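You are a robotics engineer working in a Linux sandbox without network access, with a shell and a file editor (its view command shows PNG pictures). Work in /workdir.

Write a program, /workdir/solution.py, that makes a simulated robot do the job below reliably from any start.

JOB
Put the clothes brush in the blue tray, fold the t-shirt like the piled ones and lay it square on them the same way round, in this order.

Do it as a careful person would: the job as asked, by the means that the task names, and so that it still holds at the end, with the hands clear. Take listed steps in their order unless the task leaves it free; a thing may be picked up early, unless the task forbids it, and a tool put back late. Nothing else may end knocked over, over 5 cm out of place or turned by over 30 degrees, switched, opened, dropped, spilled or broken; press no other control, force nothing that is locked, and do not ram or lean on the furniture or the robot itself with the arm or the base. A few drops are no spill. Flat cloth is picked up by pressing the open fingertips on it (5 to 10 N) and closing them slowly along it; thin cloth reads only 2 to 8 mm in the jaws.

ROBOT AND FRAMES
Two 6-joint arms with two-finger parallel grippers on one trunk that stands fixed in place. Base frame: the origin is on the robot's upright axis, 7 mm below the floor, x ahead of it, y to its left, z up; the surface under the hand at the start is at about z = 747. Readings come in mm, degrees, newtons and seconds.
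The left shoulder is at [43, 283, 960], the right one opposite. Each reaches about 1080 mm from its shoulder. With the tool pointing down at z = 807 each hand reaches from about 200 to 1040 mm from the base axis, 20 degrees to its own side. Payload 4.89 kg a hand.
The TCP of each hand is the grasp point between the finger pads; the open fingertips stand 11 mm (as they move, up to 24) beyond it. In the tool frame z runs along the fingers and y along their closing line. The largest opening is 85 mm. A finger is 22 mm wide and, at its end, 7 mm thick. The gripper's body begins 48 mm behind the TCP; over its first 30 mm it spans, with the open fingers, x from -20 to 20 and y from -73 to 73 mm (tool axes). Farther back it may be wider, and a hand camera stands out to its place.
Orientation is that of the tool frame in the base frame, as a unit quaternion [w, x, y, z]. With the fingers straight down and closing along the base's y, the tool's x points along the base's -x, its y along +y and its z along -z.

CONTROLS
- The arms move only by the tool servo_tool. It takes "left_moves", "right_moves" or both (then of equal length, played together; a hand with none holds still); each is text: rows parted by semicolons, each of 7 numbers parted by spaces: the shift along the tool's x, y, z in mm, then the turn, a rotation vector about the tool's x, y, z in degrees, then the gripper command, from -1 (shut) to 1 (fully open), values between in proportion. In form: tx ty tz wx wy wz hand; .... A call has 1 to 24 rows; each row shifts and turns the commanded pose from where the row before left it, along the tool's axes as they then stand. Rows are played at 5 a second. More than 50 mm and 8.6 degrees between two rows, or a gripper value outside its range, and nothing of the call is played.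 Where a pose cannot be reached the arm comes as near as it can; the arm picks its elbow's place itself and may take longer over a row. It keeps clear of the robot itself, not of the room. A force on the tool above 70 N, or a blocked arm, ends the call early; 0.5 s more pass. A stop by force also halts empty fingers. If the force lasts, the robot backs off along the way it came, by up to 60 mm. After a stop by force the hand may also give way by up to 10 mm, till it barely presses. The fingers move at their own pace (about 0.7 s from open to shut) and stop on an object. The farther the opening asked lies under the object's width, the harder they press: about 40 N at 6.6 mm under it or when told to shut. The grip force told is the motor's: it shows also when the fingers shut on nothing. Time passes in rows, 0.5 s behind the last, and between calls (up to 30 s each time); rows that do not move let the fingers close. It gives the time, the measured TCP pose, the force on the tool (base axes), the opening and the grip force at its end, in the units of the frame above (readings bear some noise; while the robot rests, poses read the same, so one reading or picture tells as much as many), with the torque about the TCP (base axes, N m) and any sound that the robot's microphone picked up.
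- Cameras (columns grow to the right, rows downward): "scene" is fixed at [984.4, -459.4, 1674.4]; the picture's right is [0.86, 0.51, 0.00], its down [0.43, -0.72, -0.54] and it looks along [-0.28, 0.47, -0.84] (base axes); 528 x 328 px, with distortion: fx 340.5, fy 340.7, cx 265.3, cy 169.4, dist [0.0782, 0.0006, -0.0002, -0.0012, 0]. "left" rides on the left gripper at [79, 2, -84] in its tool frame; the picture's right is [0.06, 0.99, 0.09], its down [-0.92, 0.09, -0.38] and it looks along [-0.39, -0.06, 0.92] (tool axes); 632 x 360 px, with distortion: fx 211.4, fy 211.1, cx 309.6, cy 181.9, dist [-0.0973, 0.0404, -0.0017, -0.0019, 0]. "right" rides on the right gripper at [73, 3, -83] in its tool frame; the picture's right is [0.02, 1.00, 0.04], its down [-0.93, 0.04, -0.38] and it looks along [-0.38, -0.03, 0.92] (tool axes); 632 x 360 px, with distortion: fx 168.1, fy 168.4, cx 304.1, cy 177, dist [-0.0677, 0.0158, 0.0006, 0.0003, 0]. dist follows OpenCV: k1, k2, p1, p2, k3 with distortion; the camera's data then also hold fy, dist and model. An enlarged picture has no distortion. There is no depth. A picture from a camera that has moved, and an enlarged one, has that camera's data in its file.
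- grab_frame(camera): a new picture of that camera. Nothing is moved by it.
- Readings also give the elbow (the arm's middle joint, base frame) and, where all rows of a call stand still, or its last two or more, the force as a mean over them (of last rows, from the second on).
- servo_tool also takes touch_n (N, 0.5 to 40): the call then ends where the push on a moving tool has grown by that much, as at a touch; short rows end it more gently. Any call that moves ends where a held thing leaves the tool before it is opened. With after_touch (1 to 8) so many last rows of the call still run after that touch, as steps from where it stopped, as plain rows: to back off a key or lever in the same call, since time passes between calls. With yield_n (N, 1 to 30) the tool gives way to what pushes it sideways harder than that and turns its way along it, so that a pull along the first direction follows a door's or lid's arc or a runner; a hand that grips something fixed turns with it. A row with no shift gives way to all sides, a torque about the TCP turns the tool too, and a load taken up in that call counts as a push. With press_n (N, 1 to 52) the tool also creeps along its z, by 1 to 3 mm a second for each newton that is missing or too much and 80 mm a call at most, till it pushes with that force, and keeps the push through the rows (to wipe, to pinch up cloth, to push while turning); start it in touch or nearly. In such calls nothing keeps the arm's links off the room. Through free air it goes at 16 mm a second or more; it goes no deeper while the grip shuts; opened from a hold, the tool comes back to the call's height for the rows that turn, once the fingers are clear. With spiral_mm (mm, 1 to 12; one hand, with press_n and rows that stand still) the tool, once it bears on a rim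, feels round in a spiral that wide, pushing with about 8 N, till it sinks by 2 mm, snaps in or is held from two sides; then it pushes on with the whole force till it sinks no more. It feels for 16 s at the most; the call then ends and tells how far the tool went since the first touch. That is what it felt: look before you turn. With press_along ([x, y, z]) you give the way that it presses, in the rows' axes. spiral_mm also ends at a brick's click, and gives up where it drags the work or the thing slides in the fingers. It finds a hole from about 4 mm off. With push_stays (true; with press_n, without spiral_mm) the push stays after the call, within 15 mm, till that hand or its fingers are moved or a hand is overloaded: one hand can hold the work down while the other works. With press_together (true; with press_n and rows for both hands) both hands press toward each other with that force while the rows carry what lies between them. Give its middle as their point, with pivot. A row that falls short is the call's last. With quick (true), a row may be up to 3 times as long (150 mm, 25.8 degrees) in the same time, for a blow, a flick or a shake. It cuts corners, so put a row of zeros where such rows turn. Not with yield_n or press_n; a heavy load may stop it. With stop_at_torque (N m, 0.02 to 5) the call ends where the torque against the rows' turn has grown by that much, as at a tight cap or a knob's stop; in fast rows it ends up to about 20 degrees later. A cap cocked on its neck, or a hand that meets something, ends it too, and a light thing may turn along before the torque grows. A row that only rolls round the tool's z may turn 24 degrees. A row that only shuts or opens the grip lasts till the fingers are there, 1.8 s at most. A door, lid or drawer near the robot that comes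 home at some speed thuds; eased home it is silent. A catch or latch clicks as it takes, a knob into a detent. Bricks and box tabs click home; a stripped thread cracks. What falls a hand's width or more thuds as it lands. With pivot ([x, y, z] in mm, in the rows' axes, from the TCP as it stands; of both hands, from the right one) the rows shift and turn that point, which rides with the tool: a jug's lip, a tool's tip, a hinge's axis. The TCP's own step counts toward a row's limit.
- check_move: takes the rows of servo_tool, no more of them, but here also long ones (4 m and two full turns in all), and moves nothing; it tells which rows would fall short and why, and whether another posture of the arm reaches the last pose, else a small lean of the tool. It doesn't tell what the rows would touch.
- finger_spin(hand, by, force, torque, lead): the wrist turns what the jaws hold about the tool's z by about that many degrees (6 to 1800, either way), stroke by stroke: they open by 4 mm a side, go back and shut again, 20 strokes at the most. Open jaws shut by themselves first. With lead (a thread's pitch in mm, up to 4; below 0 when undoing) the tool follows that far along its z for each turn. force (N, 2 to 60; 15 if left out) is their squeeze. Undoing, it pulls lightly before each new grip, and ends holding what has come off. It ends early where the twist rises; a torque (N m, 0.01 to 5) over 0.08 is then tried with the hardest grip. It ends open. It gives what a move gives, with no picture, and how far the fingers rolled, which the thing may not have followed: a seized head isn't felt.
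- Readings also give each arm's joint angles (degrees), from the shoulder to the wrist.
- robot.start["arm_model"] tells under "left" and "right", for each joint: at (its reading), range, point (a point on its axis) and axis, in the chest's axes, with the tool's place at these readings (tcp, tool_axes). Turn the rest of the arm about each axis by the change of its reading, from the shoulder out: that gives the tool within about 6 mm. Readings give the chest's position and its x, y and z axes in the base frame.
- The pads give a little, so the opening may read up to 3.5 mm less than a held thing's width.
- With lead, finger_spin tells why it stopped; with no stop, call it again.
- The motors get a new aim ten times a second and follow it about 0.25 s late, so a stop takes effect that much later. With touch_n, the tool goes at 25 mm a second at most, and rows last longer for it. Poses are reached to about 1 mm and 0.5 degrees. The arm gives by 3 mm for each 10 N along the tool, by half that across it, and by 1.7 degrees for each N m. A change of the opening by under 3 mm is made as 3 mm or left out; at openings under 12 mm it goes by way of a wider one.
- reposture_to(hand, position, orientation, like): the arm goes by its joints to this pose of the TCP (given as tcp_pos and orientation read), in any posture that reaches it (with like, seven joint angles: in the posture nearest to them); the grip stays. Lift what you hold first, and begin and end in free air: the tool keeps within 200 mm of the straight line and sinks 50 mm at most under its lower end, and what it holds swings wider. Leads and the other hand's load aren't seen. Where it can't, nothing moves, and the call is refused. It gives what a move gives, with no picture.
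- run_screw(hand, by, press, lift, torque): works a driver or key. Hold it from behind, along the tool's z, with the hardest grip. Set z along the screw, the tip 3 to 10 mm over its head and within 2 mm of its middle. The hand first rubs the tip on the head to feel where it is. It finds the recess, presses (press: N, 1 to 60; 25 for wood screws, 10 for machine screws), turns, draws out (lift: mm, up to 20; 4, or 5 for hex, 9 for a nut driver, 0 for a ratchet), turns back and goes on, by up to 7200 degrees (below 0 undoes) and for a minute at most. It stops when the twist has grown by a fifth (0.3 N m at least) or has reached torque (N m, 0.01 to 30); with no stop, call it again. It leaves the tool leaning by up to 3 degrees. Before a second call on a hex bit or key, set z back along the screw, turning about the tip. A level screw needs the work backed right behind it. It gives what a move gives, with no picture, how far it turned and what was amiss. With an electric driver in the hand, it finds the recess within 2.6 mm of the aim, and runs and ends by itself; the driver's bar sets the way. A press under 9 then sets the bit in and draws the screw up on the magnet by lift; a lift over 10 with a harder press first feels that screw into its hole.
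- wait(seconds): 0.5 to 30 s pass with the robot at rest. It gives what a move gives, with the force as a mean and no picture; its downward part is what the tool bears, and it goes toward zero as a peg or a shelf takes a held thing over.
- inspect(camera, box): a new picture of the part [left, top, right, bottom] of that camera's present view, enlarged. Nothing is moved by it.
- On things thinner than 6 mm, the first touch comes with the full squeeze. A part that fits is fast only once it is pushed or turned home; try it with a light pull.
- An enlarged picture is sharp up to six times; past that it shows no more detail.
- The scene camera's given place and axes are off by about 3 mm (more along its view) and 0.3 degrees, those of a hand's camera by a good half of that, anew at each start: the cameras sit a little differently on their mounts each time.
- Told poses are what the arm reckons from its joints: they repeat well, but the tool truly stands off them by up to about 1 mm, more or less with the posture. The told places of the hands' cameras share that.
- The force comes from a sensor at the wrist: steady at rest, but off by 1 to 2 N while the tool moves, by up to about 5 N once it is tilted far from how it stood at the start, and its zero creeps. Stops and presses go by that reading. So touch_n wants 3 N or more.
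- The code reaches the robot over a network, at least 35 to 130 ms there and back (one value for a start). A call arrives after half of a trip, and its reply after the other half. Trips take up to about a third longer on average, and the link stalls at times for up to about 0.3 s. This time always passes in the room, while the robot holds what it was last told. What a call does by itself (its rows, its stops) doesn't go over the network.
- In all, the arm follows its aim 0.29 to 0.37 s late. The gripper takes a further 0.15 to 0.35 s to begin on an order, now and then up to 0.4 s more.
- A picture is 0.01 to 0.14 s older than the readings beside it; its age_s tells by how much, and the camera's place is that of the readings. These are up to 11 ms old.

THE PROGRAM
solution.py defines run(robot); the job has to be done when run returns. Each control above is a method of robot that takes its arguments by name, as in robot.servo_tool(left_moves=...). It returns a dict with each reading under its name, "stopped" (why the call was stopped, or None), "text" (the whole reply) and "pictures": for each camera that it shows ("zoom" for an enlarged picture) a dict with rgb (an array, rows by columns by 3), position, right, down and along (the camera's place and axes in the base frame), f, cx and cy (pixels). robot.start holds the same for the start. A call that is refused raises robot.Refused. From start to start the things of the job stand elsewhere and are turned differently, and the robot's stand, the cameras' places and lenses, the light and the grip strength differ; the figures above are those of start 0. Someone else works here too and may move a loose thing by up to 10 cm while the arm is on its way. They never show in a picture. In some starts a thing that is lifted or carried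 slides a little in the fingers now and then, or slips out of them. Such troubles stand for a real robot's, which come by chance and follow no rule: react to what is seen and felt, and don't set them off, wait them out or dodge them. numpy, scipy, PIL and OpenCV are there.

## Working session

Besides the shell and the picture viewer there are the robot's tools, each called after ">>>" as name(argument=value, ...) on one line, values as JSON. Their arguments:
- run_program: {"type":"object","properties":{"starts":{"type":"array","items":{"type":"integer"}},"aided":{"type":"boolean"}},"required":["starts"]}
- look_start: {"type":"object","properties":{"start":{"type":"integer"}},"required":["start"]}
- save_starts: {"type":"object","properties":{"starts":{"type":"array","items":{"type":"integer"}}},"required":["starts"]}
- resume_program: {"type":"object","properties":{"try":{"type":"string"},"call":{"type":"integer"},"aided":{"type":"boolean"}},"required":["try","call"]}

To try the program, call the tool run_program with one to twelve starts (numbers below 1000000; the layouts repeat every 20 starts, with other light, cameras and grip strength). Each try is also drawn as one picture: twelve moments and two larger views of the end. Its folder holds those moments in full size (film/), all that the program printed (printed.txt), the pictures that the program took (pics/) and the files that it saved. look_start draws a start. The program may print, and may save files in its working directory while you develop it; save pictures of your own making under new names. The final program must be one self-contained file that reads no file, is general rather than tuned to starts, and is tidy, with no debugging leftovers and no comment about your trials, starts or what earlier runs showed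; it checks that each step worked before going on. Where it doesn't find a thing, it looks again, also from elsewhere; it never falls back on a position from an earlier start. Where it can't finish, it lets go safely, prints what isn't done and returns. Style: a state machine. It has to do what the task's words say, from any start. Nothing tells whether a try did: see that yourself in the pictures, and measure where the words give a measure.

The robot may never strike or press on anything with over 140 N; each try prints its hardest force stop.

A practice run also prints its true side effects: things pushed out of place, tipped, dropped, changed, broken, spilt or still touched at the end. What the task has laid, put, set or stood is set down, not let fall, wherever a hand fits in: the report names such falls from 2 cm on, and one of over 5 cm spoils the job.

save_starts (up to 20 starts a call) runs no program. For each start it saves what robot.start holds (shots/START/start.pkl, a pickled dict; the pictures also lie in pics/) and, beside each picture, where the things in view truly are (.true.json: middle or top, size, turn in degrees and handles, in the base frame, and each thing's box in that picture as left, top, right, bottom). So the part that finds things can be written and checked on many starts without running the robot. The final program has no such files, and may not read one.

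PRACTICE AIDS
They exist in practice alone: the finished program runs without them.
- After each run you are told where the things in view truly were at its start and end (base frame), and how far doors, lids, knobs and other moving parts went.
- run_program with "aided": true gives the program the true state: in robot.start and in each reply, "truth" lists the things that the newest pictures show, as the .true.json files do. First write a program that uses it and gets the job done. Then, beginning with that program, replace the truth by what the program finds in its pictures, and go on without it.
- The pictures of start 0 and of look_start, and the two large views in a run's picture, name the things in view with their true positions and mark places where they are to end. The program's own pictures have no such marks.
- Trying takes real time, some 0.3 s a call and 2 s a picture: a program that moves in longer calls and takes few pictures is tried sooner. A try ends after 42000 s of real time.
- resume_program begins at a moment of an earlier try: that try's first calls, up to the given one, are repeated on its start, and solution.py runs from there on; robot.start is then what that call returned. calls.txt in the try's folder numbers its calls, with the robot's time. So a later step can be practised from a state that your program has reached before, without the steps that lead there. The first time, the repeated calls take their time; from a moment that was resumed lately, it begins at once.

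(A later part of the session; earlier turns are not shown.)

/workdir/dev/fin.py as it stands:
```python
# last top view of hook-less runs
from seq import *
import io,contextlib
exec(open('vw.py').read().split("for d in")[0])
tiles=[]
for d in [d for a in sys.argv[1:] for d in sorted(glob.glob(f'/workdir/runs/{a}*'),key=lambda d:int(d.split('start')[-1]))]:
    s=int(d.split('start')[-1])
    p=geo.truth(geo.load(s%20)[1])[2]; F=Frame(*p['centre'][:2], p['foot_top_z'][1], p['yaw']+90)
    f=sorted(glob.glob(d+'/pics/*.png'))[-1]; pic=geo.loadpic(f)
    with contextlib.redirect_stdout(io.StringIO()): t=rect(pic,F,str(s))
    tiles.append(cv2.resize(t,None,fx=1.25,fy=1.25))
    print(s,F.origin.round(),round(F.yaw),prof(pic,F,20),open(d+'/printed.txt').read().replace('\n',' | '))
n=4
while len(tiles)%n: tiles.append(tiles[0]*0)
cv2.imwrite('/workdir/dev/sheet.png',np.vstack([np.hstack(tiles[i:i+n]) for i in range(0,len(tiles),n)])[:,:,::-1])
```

View /workdir/dev/sheet.png

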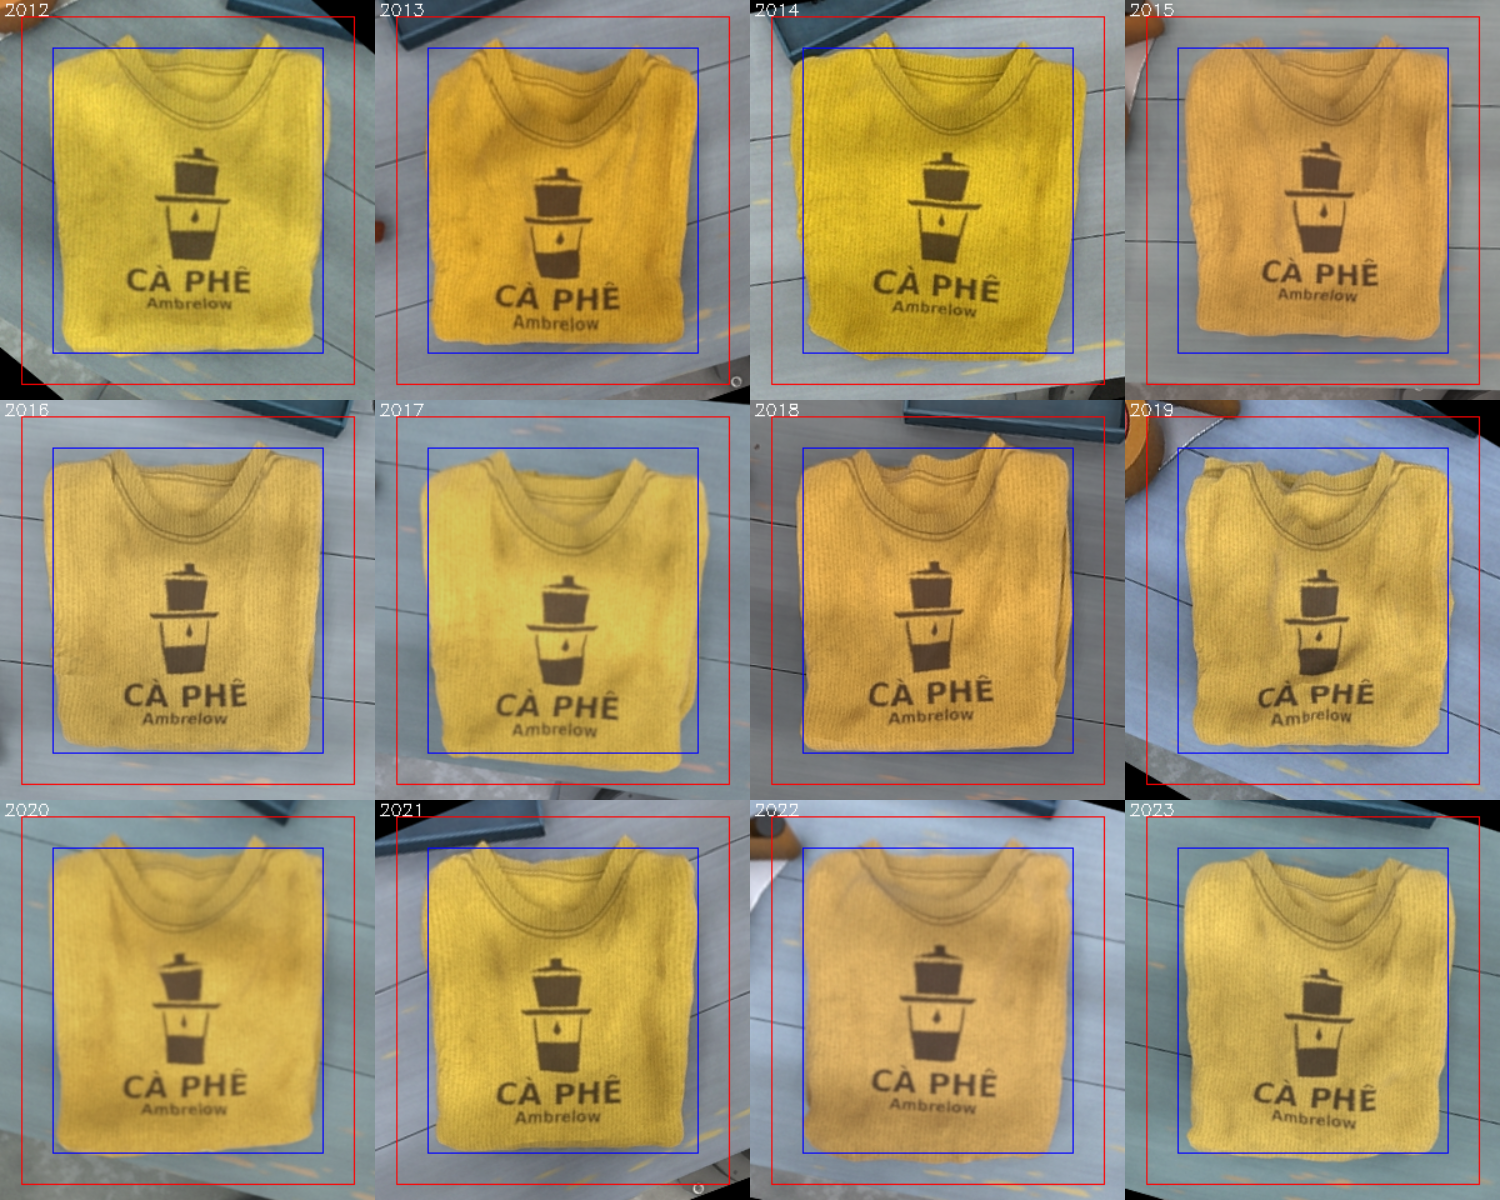

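View /workdir/runs/044_start2020/film.png

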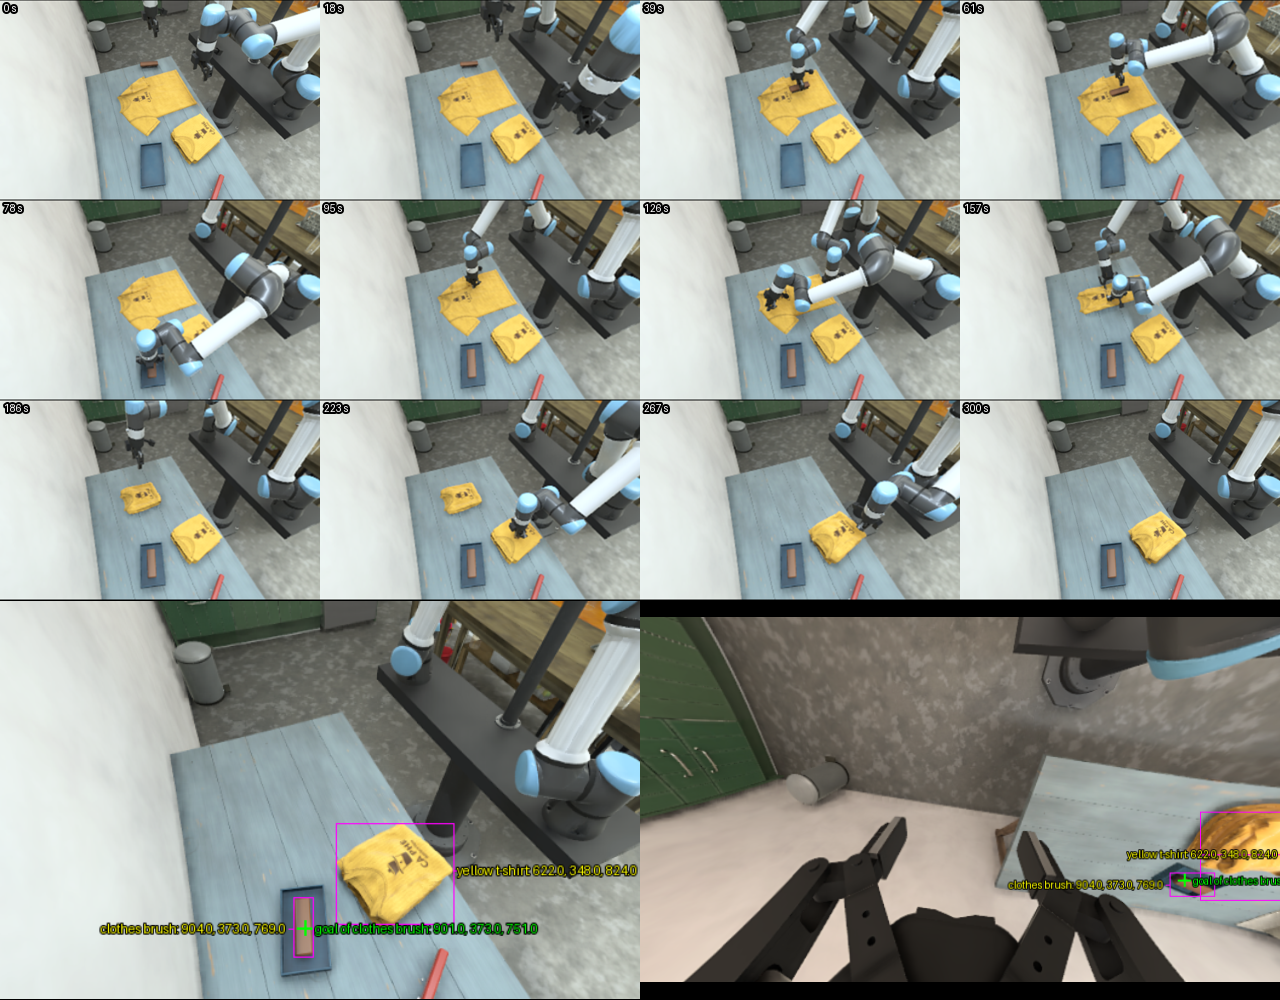

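>>> run_program(starts=[2024,2025,2026,2027,2028,2029,2030,2031,2032,2033,2034,2035], aided=false)

```text
start 2024: the program ran to its end; ended at 274 s after 154 calls; force stops 0; side effects: none; picture: runs/045_start2024/film.png
truly, at the start (base frame, mm): clothes brush middle [508.0, -327.0, 762.0], turned 164.0 degrees; blue tray top [699.0, 394.0, 749.0], turned -73.0 degrees; yellow t-shirt middle [550.0, -46.0, 748.0], its own corners (two of the hem, then the upper outer ends) [[394.0, 40.0, 769.0], [285.0, -221.0, 747.0], [670.0, -322.0, 747.0], [681.0, 227.0, 747.0]], the middle of its top edge [773.0, -49.0, 746.0], 100% lying open; blue tray middle [699.0, 394.0, 757.0], turned -73.0 degrees; folded yellow t-shirt middle [426.0, 337.0, 797.0], turned -87.0 degrees; folded yellow t-shirt middle [432.0, 335.0, 776.0], turned -86.0 degrees; folded yellow t-shirt middle [437.0, 340.0, 755.0], turned -88.0 degrees
truly, at the end (base frame, mm): clothes brush middle [699.0, 393.0, 767.0], turned 107.0 degrees; blue tray top [699.0, 394.0, 749.0], turned -73.0 degrees; yellow t-shirt middle [417.0, 338.0, 821.0], its own corners (two of the hem, then the upper outer ends) [[530.0, 374.0, 814.0], [530.0, 289.0, 814.0], [452.0, 327.0, 812.0], [454.0, 359.0, 813.0]], the middle of its top edge [535.0, 353.0, 810.0], 26% lying open
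truly, parts that move: brown carton right wall turns from 90 (shut) to 0 (open) degrees: 2 at the start, 2 to 2 on the way, 2 at the end; brown carton right bottom flap turns from 90 (shut) to 0 (open) degrees: -0 at the start, -0 to -0 on the way, -0 at the end; brown carton back wall turns from 90 (shut) to 0 (open) degrees: 178 at the start, 178 to 178 on the way, 178 at the end; brown carton back top flap turns from 90 (shut) to 0 (open) degrees: 0 at the start, 0 to 0 on the way, 0 at the end; brown carton back bottom flap turns from 90 (shut) to 0 (open) degrees: 0 at the start, 0 to 0 on the way, 0 at the end

start 2025: the program ran to its end; ended at 252 s after 154 calls; force stops 0; side effects: none; picture: runs/045_start2025/film.png
truly, at the start (base frame, mm): clothes brush middle [475.0, -207.0, 767.0], turned 19.0 degrees; blue tray top [632.0, 501.0, 754.0], turned -77.0 degrees; yellow t-shirt middle [518.0, 45.0, 752.0], its own corners (two of the hem, then the upper outer ends) [[245.0, 201.0, 751.0], [281.0, -162.0, 752.0], [679.0, -208.0, 751.0], [625.0, 324.0, 757.0]], the middle of its top edge [692.0, 52.0, 771.0], 99% lying open; folded yellow t-shirt middle [345.0, 429.0, 801.0], turned -89.0 degrees; folded yellow t-shirt middle [348.0, 420.0, 780.0], turned -88.0 degrees; blue tray middle [632.0, 501.0, 761.0], turned -77.0 degrees; folded yellow t-shirt middle [353.0, 425.0, 760.0], turned -90.0 degrees
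truly, at the end (base frame, mm): clothes brush middle [634.0, 502.0, 772.0], turned -77.0 degrees; blue tray top [632.0, 501.0, 754.0], turned -77.0 degrees; yellow t-shirt middle [339.0, 425.0, 825.0], its own corners (two of the hem, then the upper outer ends) [[449.0, 468.0, 820.0], [440.0, 358.0, 822.0], [387.0, 420.0, 816.0], [375.0, 425.0, 816.0]], the middle of its top edge [464.0, 444.0, 811.0], 28% lying open
truly, parts that move: brown carton right wall turns from 90 (shut) to 0 (open) degrees: 2 at the start, 2 to 2 on the way, 2 at the end; brown carton back wall turns from 90 (shut) to 0 (open) degrees: 178 at the start, 178 to 178 on the way, 178 at the end; brown carton back top flap turns from 90 (shut) to 0 (open) degrees: 0 at the start, 0 to 0 on the way, 0 at the end; brown carton back bottom flap turns from 90 (shut) to 0 (open) degrees: 0 at the start, 0 to 0 on the way, 0 at the end

start 2026: the program ran to its end; ended at 249 s after 145 calls; force stops 0; side effects: none; picture: runs/045_start2026/film.png
truly, at the start (base frame, mm): clothes brush middle [530.0, -329.0, 753.0], turned -16.0 degrees; blue tray top [672.0, 417.0, 739.0], turned -81.0 degrees; yellow t-shirt middle [551.0, -49.0, 738.0], its own corners (two of the hem, then the upper outer ends) [[271.0, 100.0, 737.0], [345.0, -206.0, 737.0], [708.0, -307.0, 736.0], [645.0, 237.0, 737.0]], the middle of its top edge [772.0, -24.0, 737.0], 100% lying open; folded yellow t-shirt middle [430.0, 349.0, 787.0], turned -91.0 degrees; folded yellow t-shirt middle [433.0, 338.0, 766.0], turned -90.0 degrees; folded yellow t-shirt middle [438.0, 342.0, 745.0], turned -92.0 degrees; blue tray middle [672.0, 417.0, 747.0], turned -81.0 degrees
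truly, at the end (base frame, mm): clothes brush middle [672.0, 413.0, 758.0], turned -81.0 degrees; blue tray top [672.0, 417.0, 739.0], turned -81.0 degrees; yellow t-shirt middle [420.0, 342.0, 811.0], its own corners (two of the hem, then the upper outer ends) [[533.0, 367.0, 802.0], [526.0, 275.0, 804.0], [461.0, 322.0, 806.0], [458.0, 348.0, 804.0]], the middle of its top edge [534.0, 336.0, 800.0], 27% lying open; red tape gun middle [393.0, 640.0, 764.0], turned 42.0 degrees
truly, parts that move: brown carton back top flap turns from 90 (shut) to 0 (open) degrees: 0 at the start, 0 to 0 on the way, 0 at the end; brown carton back wall turns from 90 (shut) to 0 (open) degrees: 178 at the start, 178 to 178 on the way, 178 at the end

start 2027: the program ran to its end; ended at 279 s after 156 calls; force stops 0; side effects: none; picture: runs/045_start2027/film.png
truly, at the start (base frame, mm): clothes brush middle [387.0, -285.0, 755.0], turned 22.0 degrees; blue tray top [650.0, 372.0, 742.0], turned -98.0 degrees; yellow t-shirt middle [508.0, -37.0, 741.0], its own corners (two of the hem, then the upper outer ends) [[240.0, 135.0, 741.0], [437.0, -142.0, 759.0], [627.0, -313.0, 739.0], [628.0, 235.0, 740.0]], the middle of its top edge [724.0, -40.0, 739.0], 94% lying open; blue tray middle [650.0, 372.0, 750.0], turned -98.0 degrees; folded yellow t-shirt middle [409.0, 359.0, 789.0], turned -90.0 degrees; folded yellow t-shirt middle [415.0, 354.0, 769.0], turned -88.0 degrees; folded yellow t-shirt middle [417.0, 358.0, 748.0], turned -91.0 degrees
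truly, at the end (base frame, mm): clothes brush middle [652.0, 372.0, 760.0], turned -98.0 degrees; blue tray top [650.0, 372.0, 742.0], turned -98.0 degrees; yellow t-shirt middle [401.0, 355.0, 812.0], its own corners (two of the hem, then the upper outer ends) [[505.0, 387.0, 807.0], [514.0, 332.0, 805.0], [443.0, 348.0, 805.0], [438.0, 370.0, 804.0]], the middle of its top edge [517.0, 349.0, 809.0], 26% lying open; red tape gun middle [375.0, 677.0, 767.0], turned -11.0 degrees
truly, parts that move: brown carton back top flap turns from 90 (shut) to 0 (open) degrees: 0 at the start, 0 to 0 on the way, 0 at the end; brown carton back wall turns from 90 (shut) to 0 (open) degrees: 178 at the start, 178 to 178 on the way, 178 at the end; brown carton back bottom flap turns from 90 (shut) to 0 (open) degrees: 0 at the start, 0 to 0 on the way, 0 at the end

start 2028: the program ran to its end; ended at 301 s after 164 calls; force stops 0; side effects: none; picture: runs/045_start2028/film.png
truly, at the start (base frame, mm): clothes brush middle [407.0, -338.0, 754.0], turned 4.0 degrees; blue tray top [725.0, 383.0, 741.0], turned -100.0 degrees; yellow t-shirt middle [569.0, -64.0, 740.0], its own corners (two of the hem, then the upper outer ends) [[307.0, 100.0, 738.0], [322.0, -261.0, 739.0], [598.0, -174.0, 746.0], [691.0, 207.0, 739.0]], the middle of its top edge [795.0, -65.0, 738.0], 97% lying open; folded yellow t-shirt middle [488.0, 343.0, 789.0], turned -76.0 degrees; folded yellow t-shirt middle [494.0, 343.0, 768.0], turned -75.0 degrees; blue tray middle [725.0, 383.0, 749.0], turned -100.0 degrees; folded yellow t-shirt middle [499.0, 351.0, 747.0], turned -78.0 degrees
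truly, at the end (base frame, mm): clothes brush middle [727.0, 382.0, 759.0], turned 80.0 degrees; blue tray top [725.0, 383.0, 741.0], turned -100.0 degrees; yellow t-shirt middle [482.0, 336.0, 813.0], its own corners (two of the hem, then the upper outer ends) [[584.0, 391.0, 803.0], [583.0, 316.0, 818.0], [525.0, 332.0, 809.0], [520.0, 363.0, 810.0]], the middle of its top edge [595.0, 350.0, 801.0], 26% lying open; red tape gun middle [463.0, 709.0, 766.0], turned -33.0 degrees
truly, parts that move: brown carton back wall turns from 90 (shut) to 0 (open) degrees: 178 at the start, 178 to 178 on the way, 178 at the end; brown carton back bottom flap turns from 90 (shut) to 0 (open) degrees: 0 at the start, 0 to 0 on the way, 0 at the end

start 2029: the program ran to its end; ended at 271 s after 156 calls; force stops 0; side effects: none; picture: runs/045_start2029/film.png
truly, at the start (base frame, mm): clothes brush middle [344.0, -238.0, 759.0], turned 12.0 degrees; blue tray top [687.0, 417.0, 745.0], turned -107.0 degrees; yellow t-shirt middle [495.0, -16.0, 744.0], its own corners (two of the hem, then the upper outer ends) [[237.0, 171.0, 743.0], [237.0, -191.0, 743.0], [624.0, -283.0, 743.0], [567.0, 85.0, 756.0]], the middle of its top edge [718.0, -8.0, 743.0], 98% lying open; folded yellow t-shirt middle [410.0, 437.0, 793.0], turned -69.0 degrees; blue tray middle [687.0, 417.0, 753.0], turned -107.0 degrees; folded yellow t-shirt middle [416.0, 432.0, 772.0], turned -68.0 degrees; folded yellow t-shirt middle [419.0, 441.0, 751.0], turned -71.0 degrees
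truly, at the end (base frame, mm): clothes brush middle [687.0, 418.0, 764.0], turned -107.0 degrees; blue tray top [687.0, 417.0, 745.0], turned -107.0 degrees; yellow t-shirt middle [408.0, 433.0, 818.0], its own corners (two of the hem, then the upper outer ends) [[493.0, 536.0, 811.0], [517.0, 429.0, 816.0], [463.0, 436.0, 814.0], [453.0, 431.0, 808.0]], the middle of its top edge [522.0, 476.0, 805.0], 28% lying open; red tape gun middle [404.0, 694.0, 770.0], turned -22.0 degrees
truly, parts that move: brown carton back bottom flap turns from 90 (shut) to 0 (open) degrees: 0 at the start, 0 to 0 on the way, 0 at the end

start 2030: the program ran to its end; ended at 259 s after 146 calls; force stops 0; side effects: none; picture: runs/045_start2030/film.png
truly, at the start (base frame, mm): clothes brush middle [428.0, -295.0, 756.0], turned -27.0 degrees; blue tray top [668.0, 399.0, 743.0], turned -90.0 degrees; yellow t-shirt middle [508.0, -15.0, 742.0], its own corners (two of the hem, then the upper outer ends) [[241.0, 154.0, 740.0], [258.0, -210.0, 741.0], [641.0, -236.0, 756.0], [625.0, 262.0, 741.0]], the middle of its top edge [729.0, -10.0, 740.0], 100% lying open; blue tray middle [668.0, 399.0, 751.0], turned -90.0 degrees; folded yellow t-shirt middle [360.0, 420.0, 791.0], turned -94.0 degrees; folded yellow t-shirt middle [362.0, 409.0, 770.0], turned -93.0 degrees; folded yellow t-shirt middle [368.0, 412.0, 749.0], turned -96.0 degrees
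truly, at the end (base frame, mm): clothes brush middle [667.0, 400.0, 761.0], turned 90.0 degrees; blue tray top [668.0, 399.0, 743.0], turned -90.0 degrees; yellow t-shirt middle [368.0, 420.0, 814.0], its own corners (two of the hem, then the upper outer ends) [[468.0, 444.0, 807.0], [468.0, 366.0, 806.0], [421.0, 410.0, 806.0], [414.0, 436.0, 806.0]], the middle of its top edge [487.0, 416.0, 793.0], 27% lying open; red tape gun middle [459.0, 720.0, 768.0], turned -42.0 degrees
truly, parts that move: brown carton right top flap turns from 90 (shut) to 0 (open) degrees: -0 at the start, -0 to -0 on the way, -0 at the end; brown carton back top flap turns from 90 (shut) to 0 (open) degrees: 0 at the start, 0 to 0 on the way, 0 at the end; brown carton back wall turns from 90 (shut) to 0 (open) degrees: 178 at the start, 178 to 178 on the way, 178 at the end; brown carton back bottom flap turns from 90 (shut) to 0 (open) degrees: 0 at the start, 0 to 0 on the way, 0 at the end

start 2031: the program ran to its end; ended at 251 s after 155 calls; force stops 0; side effects: none; picture: runs/045_start2031/film.png
truly, at the start (base frame, mm): clothes brush middle [367.0, -206.0, 754.0], turned -9.0 degrees; blue tray top [692.0, 428.0, 741.0], turned -95.0 degrees; yellow t-shirt middle [529.0, 21.0, 739.0], its own corners (two of the hem, then the upper outer ends) [[269.0, 203.0, 738.0], [408.0, -15.0, 751.0], [650.0, -257.0, 739.0], [656.0, 291.0, 739.0]], the middle of its top edge [750.0, 16.0, 738.0], 100% lying open; folded yellow t-shirt middle [421.0, 418.0, 789.0], turned -115.0 degrees; folded yellow t-shirt middle [420.0, 412.0, 768.0], turned -114.0 degrees; blue tray middle [692.0, 428.0, 749.0], turned -95.0 degrees; folded yellow t-shirt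 middle [428.0, 417.0, 747.0], turned -117.0 degrees
truly, at the end (base frame, mm): clothes brush middle [694.0, 428.0, 759.0], turned 85.0 degrees; blue tray top [692.0, 428.0, 741.0], turned -95.0 degrees; yellow t-shirt middle [418.0, 416.0, 813.0], its own corners (two of the hem, then the upper outer ends) [[526.0, 409.0, 804.0], [493.0, 315.0, 808.0], [471.0, 386.0, 803.0], [466.0, 419.0, 804.0]], the middle of its top edge [523.0, 365.0, 805.0], 27% lying open; red tape gun middle [448.0, 707.0, 766.0], turned 11.0 degrees

start 2032: the program ran to its end; ended at 254 s after 145 calls; force stops 0; side effects: none; picture: runs/045_start2032/film.png
truly, at the start (base frame, mm): clothes brush middle [534.0, -315.0, 754.0], turned 0.0 degrees; blue tray top [759.0, 350.0, 741.0], turned -68.0 degrees; yellow t-shirt middle [638.0, -72.0, 739.0], its own corners (two of the hem, then the upper outer ends) [[362.0, 85.0, 738.0], [397.0, -278.0, 739.0], [790.0, -333.0, 739.0], [738.0, 213.0, 739.0]], the middle of its top edge [861.0, -51.0, 738.0], 100% lying open; folded yellow t-shirt middle [486.0, 350.0, 788.0], turned -54.0 degrees; folded yellow t-shirt middle [493.0, 345.0, 767.0], turned -53.0 degrees; folded yellow t-shirt middle [494.0, 354.0, 747.0], turned -56.0 degrees; blue tray middle [759.0, 350.0, 748.0], turned -68.0 degrees
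truly, at the end (base frame, mm): clothes brush middle [762.0, 354.0, 759.0], turned -69.0 degrees; blue tray top [759.0, 350.0, 741.0], turned -68.0 degrees; yellow t-shirt middle [486.0, 339.0, 812.0], its own corners (two of the hem, then the upper outer ends) [[578.0, 404.0, 804.0], [592.0, 362.0, 806.0], [540.0, 355.0, 806.0], [512.0, 374.0, 810.0]], the middle of its top edge [585.0, 407.0, 803.0], 27% lying open
truly, parts that move: brown carton right wall turns from 90 (shut) to 0 (open) degrees: 2 at the start, 2 to 2 on the way, 2 at the end; brown carton back wall turns from 90 (shut) to 0 (open) degrees: 178 at the start, 178 to 178 on the way, 178 at the end; brown carton back bottom flap turns from 90 (shut) to 0 (open) degrees: 0 at the start, 0 to 0 on the way, 0 at the end; brown carton back top flap turns from 90 (shut) to 0 (open) degrees: 0 at the start, 0 to 0 on the way, 0 at the end

start 2033: the program ran to its end; ended at 649 s after 422 calls; force stops 0; side effects: brush tray was pushed out of place; picture: runs/045_start2033/film.png
truly, at the start (base frame, mm): clothes brush middle [335.0, -276.0, 766.0], turned 7.0 degrees; blue tray top [706.0, 414.0, 753.0], turned -88.0 degrees; yellow t-shirt middle [505.0, -19.0, 752.0], its own corners (two of the hem, then the upper outer ends) [[264.0, 180.0, 751.0], [236.0, -183.0, 751.0], [537.0, -154.0, 772.0], [658.0, 238.0, 751.0]], the middle of its top edge [728.0, -45.0, 751.0], 99% lying open; blue tray middle [706.0, 414.0, 761.0], turned -88.0 degrees; folded yellow t-shirt middle [449.0, 433.0, 801.0], turned -112.0 degrees; folded yellow t-shirt middle [448.0, 420.0, 780.0], turned -110.0 degrees; folded yellow t-shirt middle [455.0, 426.0, 759.0], turned -113.0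 degrees
truly, at the end (base frame, mm): clothes brush middle [896.0, 703.0, 773.0], turned 94.0 degrees; blue tray top [900.0, 705.0, 755.0], turned -81.0 degrees; yellow t-shirt middle [432.0, 439.0, 826.0], its own corners (two of the hem, then the upper outer ends) [[572.0, 487.0, 820.0], [500.0, 335.0, 817.0], [463.0, 434.0, 816.0], [497.0, 431.0, 816.0]], the middle of its top edge [536.0, 368.0, 813.0], 30% lying open
truly, parts that move: brown carton back top flap turns from 90 (shut) to 0 (open) degrees: 0 at the start, 0 to 0 on the way, 0 at the end; brown carton right top flap turns from 90 (shut) to 0 (open) degrees: -0 at the start, -0 to -0 on the way, -0 at the end; brown carton back bottom flap turns from 90 (shut) to 0 (open) degrees: 0 at the start, 0 to 0 on the way, 0 at the end; brown carton back wall turns from 90 (shut) to 0 (open) degrees: 178 at the start, 178 to 178 on the way, 178 at the end
carry_brush: stopped in row 24 (left hand): the held thing left the tool; the commanded pose is now the measured one
carry_brush: the tray is no longer where I aimed
carry_brush: the tray is no longer where I aimed
aim_at_brush: the brush is no longer where I aimed
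aim_at_brush: the brush is no longer where I aimed
aim_at_brush: the brush is no longer where I aimed

start 2034: the program ran to its end; ended at 246 s after 146 calls; force stops 0; side effects: none; picture: runs/045_start2034/film.png
truly, at the start (base frame, mm): clothes brush middle [380.0, -300.0, 748.0], turned 4.0 degrees; blue tray top [725.0, 375.0, 735.0], turned -73.0 degrees; yellow t-shirt middle [579.0, -59.0, 732.0], its own corners (two of the hem, then the upper outer ends) [[322.0, 127.0, 732.0], [316.0, -237.0, 733.0], [701.0, -336.0, 733.0], [711.0, 213.0, 733.0]], the middle of its top edge [803.0, -63.0, 732.0], 100% lying open; blue tray middle [725.0, 375.0, 742.0], turned -73.0 degrees; folded yellow t-shirt middle [481.0, 343.0, 782.0], turned -99.0 degrees; folded yellow t-shirt middle [482.0, 330.0, 761.0], turned -98.0 degrees; folded yellow t-shirt middle [488.0, 333.0, 740.0], turned -101.0 degrees
truly, at the end (base frame, mm): clothes brush middle [727.0, 372.0, 753.0], turned 107.0 degrees; blue tray top [725.0, 375.0, 735.0], turned -73.0 degrees; yellow t-shirt middle [464.0, 346.0, 806.0], its own corners (two of the hem, then the upper outer ends) [[579.0, 366.0, 794.0], [543.0, 283.0, 796.0], [502.0, 319.0, 797.0], [495.0, 355.0, 807.0]], the middle of its top edge [581.0, 330.0, 794.0], 26% lying open
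truly, parts that move: brown carton back top flap turns from 90 (shut) to 0 (open) degrees: 0 at the start, 0 to 0 on the way, 0 at the end; brown carton back wall turns from 90 (shut) to 0 (open) degrees: 178 at the start, 178 to 178 on the way, 178 at the end

start 2035: the program ran to its end; ended at 273 s after 155 calls; force stops 0; side effects: none; picture: runs/045_start2035/film.png
truly, at the start (base frame, mm): clothes brush middle [492.0, -333.0, 758.0], turned -19.0 degrees; blue tray top [841.0, 328.0, 744.0], turned -96.0 degrees; yellow t-shirt middle [632.0, -71.0, 743.0], its own corners (two of the hem, then the upper outer ends) [[539.0, 49.0, 757.0], [350.0, -219.0, 743.0], [725.0, -356.0, 743.0], [786.0, 189.0, 742.0]], the middle of its top edge [852.0, -94.0, 742.0], 100% lying open; folded yellow t-shirt middle [566.0, 385.0, 792.0], turned -95.0 degrees; folded yellow t-shirt middle [572.0, 380.0, 771.0], turned -94.0 degrees; folded yellow t-shirt middle [575.0, 384.0, 750.0], turned -96.0 degrees; blue tray middle [841.0, 328.0, 752.0], turned -96.0 degrees; red tape gun middle [625.0, 611.0, 769.0], turned -14.0 degrees
truly, at the end (base frame, mm): clothes brush middle [842.0, 330.0, 763.0], turned 83.0 degrees; blue tray top [841.0, 328.0, 744.0], turned -96.0 degrees; yellow t-shirt middle [571.0, 380.0, 815.0], its own corners (two of the hem, then the upper outer ends) [[676.0, 404.0, 813.0], [672.0, 313.0, 808.0], [632.0, 361.0, 811.0], [612.0, 379.0, 807.0]], the middle of its top edge [686.0, 368.0, 801.0], 26% lying open
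truly, parts that move: brown carton right top flap turns from 90 (shut) to 0 (open) degrees: -0 at the start, -0 to -0 on the way, -0 at the end; brown carton back top flap turns from 90 (shut) to 0 (open) degrees: 0 at the start, 0 to 0 on the way, 0 at the end; brown carton back wall turns from 90 (shut) to 0 (open) degrees: 178 at the start, 178 to 178 on the way, 178 at the end; brown carton back bottom flap turns from 90 (shut) to 0 (open) degrees: 0 at the start, 0 to 0 on the way, 0 at the end
```

View /workdir/runs/045_start2033/film.png

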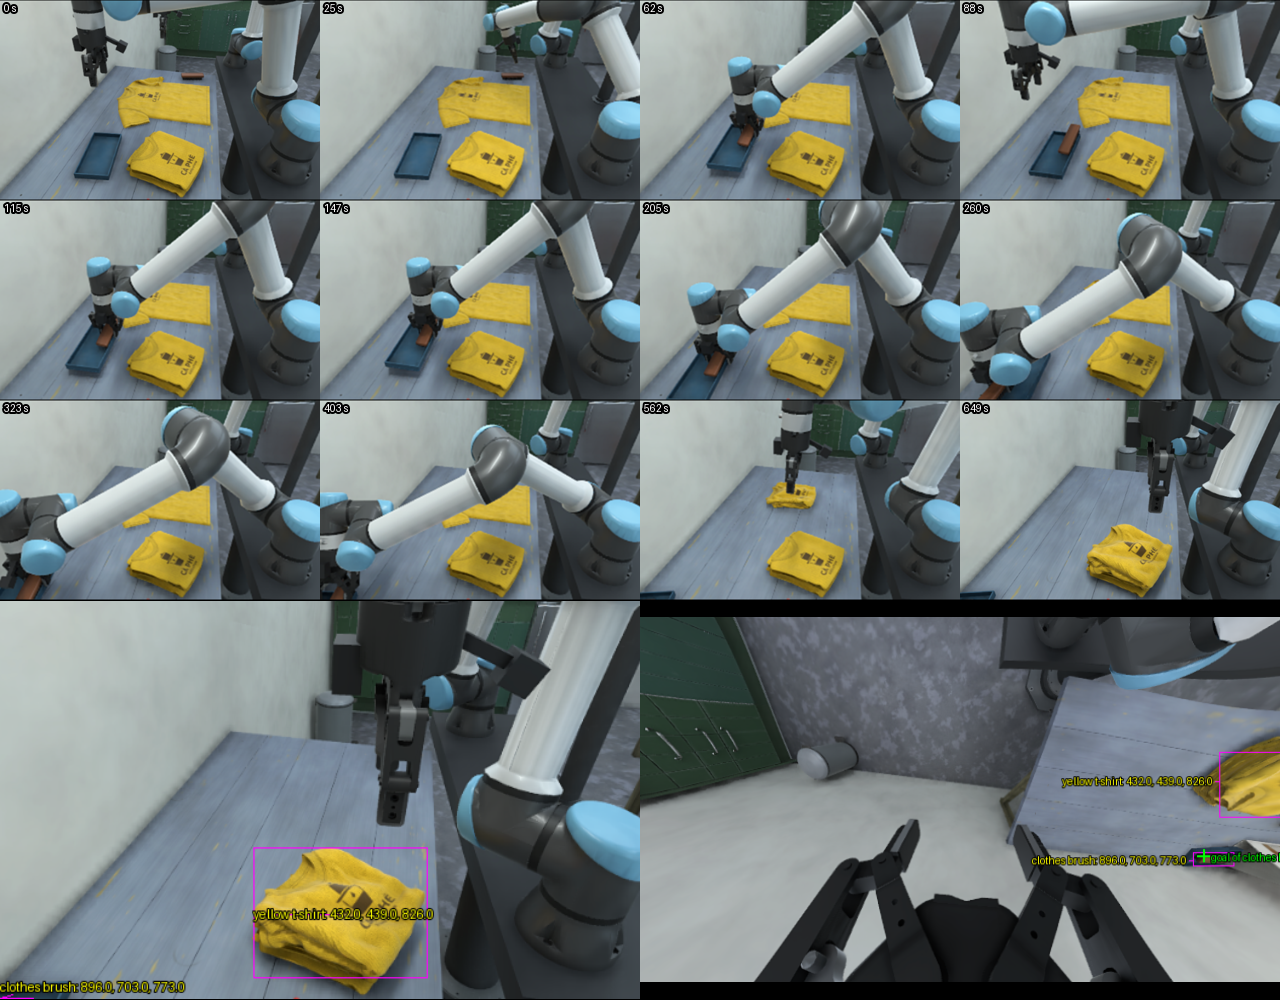

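```bash
cd /workdir/runs/045_start2033 && ls . film && ls pics | grep png | tr '\n' ' ' && cut -c1-200 calls.txt | sed -n 1,110p
```

```text
.:
calls.txt
film
film.png
pics
printed.txt
solution.py

film:
00_0s.png
01_25s.png
02_62s.png
03_88s.png
04_115s.png
05_147s.png
06_205s.png
07_260s.png
08_323s.png
09_403s.png
10_562s.png
11_649s.png
000_left.png 000_right.png 000_scene.png 003_zoom.png 004_right.png 014_zoom.png 018_zoom.png 022_left.png 024_left.png 035_zoom.png 038_zoom.png 039_right.png 043_zoom.png 046_left.png 048_left.png 057_left.png 069_zoom.png 072_zoom.png 073_right.png 077_zoom.png 080_left.png 082_left.png 089_left.png 099_zoom.png 102_zoom.png 103_right.png 107_zoom.png 110_left.png 112_left.png 119_left.png 127_zoom.png 130_zoom.png 134_zoom.png 137_left.png 139_left.png 146_left.png 154_zoom.png 157_zoom.png 160_zoom.png 163_left.png 165_left.png 171_left.png 179_zoom.png 182_zoom.png 186_zoom.png 189_left.png 191_left.png 198_left.png 205_zoom.png 208_zoom.png 211_zoom.png 215_left.png 217_left.png 223_left.png 229_zoom.png 232_zoom.png 236_zoom.png 239_left.png 241_left.png 247_left.png 254_zoom.png 257_zoom.png 260_zoom.png 264_left.png 266_left.png 271_left.png 278_zoom.png 281_zoom.png 284_zoom.png 287_left.png 289_left.png 294_zoom.png 297_zoom.png 300_left.png 302_left.png 306_zoom.png 309_zoom.png 312_left.png 315_left.png 319_zoom.png 322_zoom.png 325_left.png 327_left.png 332_left.png 340_zoom.png 343_zoom.png 346_zoom.png 347_zoom.png 356_zoom.png 357_zoom.png 361_left.png 362_right.png 372_zoom.png 373_zoom.png 377_left.png 378_right.png 388_zoom.png 389_zoom.png 393_left.png 394_right.png 406_zoom.png 420_zoom.png 424_zoom.png 433_left.png 434_right.png 440_left.png 441_right.png 468_zoom.png 1 0.1 s check_move
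2 2.2 s servo_tool
3 2.3 s inspect
4 2.5 s grab_frame
5 3.0 s check_move
6 6.3 s servo_tool
7 8.8 s servo_tool
8 12.0 s servo_tool
9 12.9 s servo_tool
10 13.1 s check_move
11 16.0 s servo_tool
12 16.1 s inspect
13 16.3 s check_move
14 19.4 s servo_tool
15 19.5 s inspect
16 19.7 s check_move
17 25.4 s servo_tool
18 25.5 s grab_frame
19 26.8 s servo_tool
20 26.9 s grab_frame
21 29.1 s servo_tool
22 31.8 s servo_tool
23 33.1 s servo_tool
24 38.5 s servo_tool
25 40.0 s wait
26 40.1 s check_move
27 43.6 s servo_tool
28 43.7 s inspect
29 43.9 s check_move
30 47.2 s servo_tool
31 47.3 s inspect
32 47.4 s grab_frame
33 47.6 s check_move
34 50.9 s servo_tool
35 51.0 s inspect
36 51.1 s check_move
37 54.4 s servo_tool
38 54.5 s grab_frame
39 55.9 s servo_tool
40 56.0 s grab_frame
41 58.1 s servo_tool
42 60.8 s servo_tool
43 62.2 s servo_tool
44 67.7 s servo_tool
45 69.8 s servo_tool
46 69.9 s grab_frame
47 71.3 s wait
48 76.8 s servo_tool
49 79.7 s servo_tool
50 82.4 s servo_tool
51 83.7 s servo_tool
52 85.0 s servo_tool
53 85.2 s check_move
54 88.5 s servo_tool
55 88.6 s inspect
56 88.7 s check_move
57 92.1 s servo_tool
58 92.2 s inspect
59 92.3 s grab_frame
60 92.4 s check_move
61 95.8 s servo_tool
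62 95.9 s inspect
63 96.0 s check_move
64 99.3 s servo_tool
65 99.4 s grab_frame
66 100.7 s servo_tool
67 100.8 s grab_frame
68 103.0 s servo_tool
69 109.5 s servo_tool
70 110.8 s servo_tool
71 112.1 s servo_tool
72 112.2 s grab_frame
73 113.6 s wait
74 115.3 s servo_tool
75 118.1 s servo_tool
76 119.6 s servo_tool
77 120.9 s servo_tool
78 121.0 s check_move
79 124.3 s servo_tool
80 124.4 s inspect
81 124.6 s check_move
82 128.0 s servo_tool
83 128.1 s inspect
84 128.2 s grab_frame
85 128.4 s check_move
86 131.7 s servo_tool
87 131.8 s inspect
88 132.0 s check_move
89 135.3 s servo_tool
90 135.4 s grab_frame
91 136.7 s servo_tool
92 136.8 s grab_frame
93 138.9 s servo_tool
94 145.4 s servo_tool
95 146.7 s servo_tool
96 148.0 s servo_tool
97 148.2 s grab_frame
98 153.7 s servo_tool
99 154.8 s servo_tool
100 156.3 s servo_tool
101 157.6 s servo_tool
102 157.7 s check_move
103 161.0 s servo_tool
104 161.2 s inspect
105 161.3 s check_move
106 162.8 s servo_tool
107 162.9 s inspect
108 163.1 s check_move
109 164.6 s servo_tool
110 164.7 s inspect
```

```bash
cd /workdir/dev && python3 fin.py 045 && cp sheet.png sheet045.png && python3 - <<'E'
from PIL import Image, ImageDraw
d='/workdir/runs/045_start2033/'
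names=['pics/035_zoom','pics/043_zoom','pics/046_left','pics/048_left','pics/057_left','film/02_62s','film/03_88s','pics/077_zoom','pics/082_left']
W,H=632,400
S=Image.new('RGB',(3*W,3*H))
for i,n in enumerate(names):
    im=Image.open(d+n+'.png').convert('RGB'); im.thumbnail((W,H))
    ImageDraw.Draw(im).text((4,4),n,fill='white')
    S.paste(im,((i%3)*W,(i//3)*H))
S.save('look.png')
E
```

```text
2024 [426. 337. 807.] 3 L243(-123..120) W207(-102..105) 187/199/208 
2025 [345. 429. 811.] 1 L251(-125..126) W220(-111..109) 190/209/218 
2026 [430. 349. 797.] -1 L244(-124..120) W213(-115..98) 197/206/211 
2027 [409. 359. 800.] 0 L243(-118..125) W211(-109..102) 191/200/207 
2028 [488. 343. 799.] 14 L247(-131..116) W215(-120..95) 187/204/215 
2029 [410. 437. 803.] 21 L250(-123..127) W227(-117..110) 188/208/225 
2030 [360. 420. 801.] -4 L245(-111..134) W218(-111..107) 189/199/217 
2031 [421. 418. 799.] -25 L248(-122..126) W217(-116..101) 198/207/210 
2032 [486. 350. 799.] 36 L249(-120..129) W217(-119..98) 195/203/213 
2033 [449. 433. 811.] -22 L258(-139..119) W232(-118..114) 196/216/224 carry_brush: stopped in row 24 (left hand): the held thing left the tool; the commanded pose is now the measured one | carry_brush: the tray is no longer where I aimed | carry_brush: the tray is no longer where I aimed | aim_at_brush: the brush is no longer where I aimed | aim_at_brush: the brush is no longer where I aimed | aim_at_brush: the brush is no longer where I aimed | 
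2034 [481. 343. 792.] -9 L239(-129..110) W209(-107..102) 194/201/205 
2035 [566. 385. 802.] -5 L234(-107..127) W215(-114..101) 191/205/214 
```

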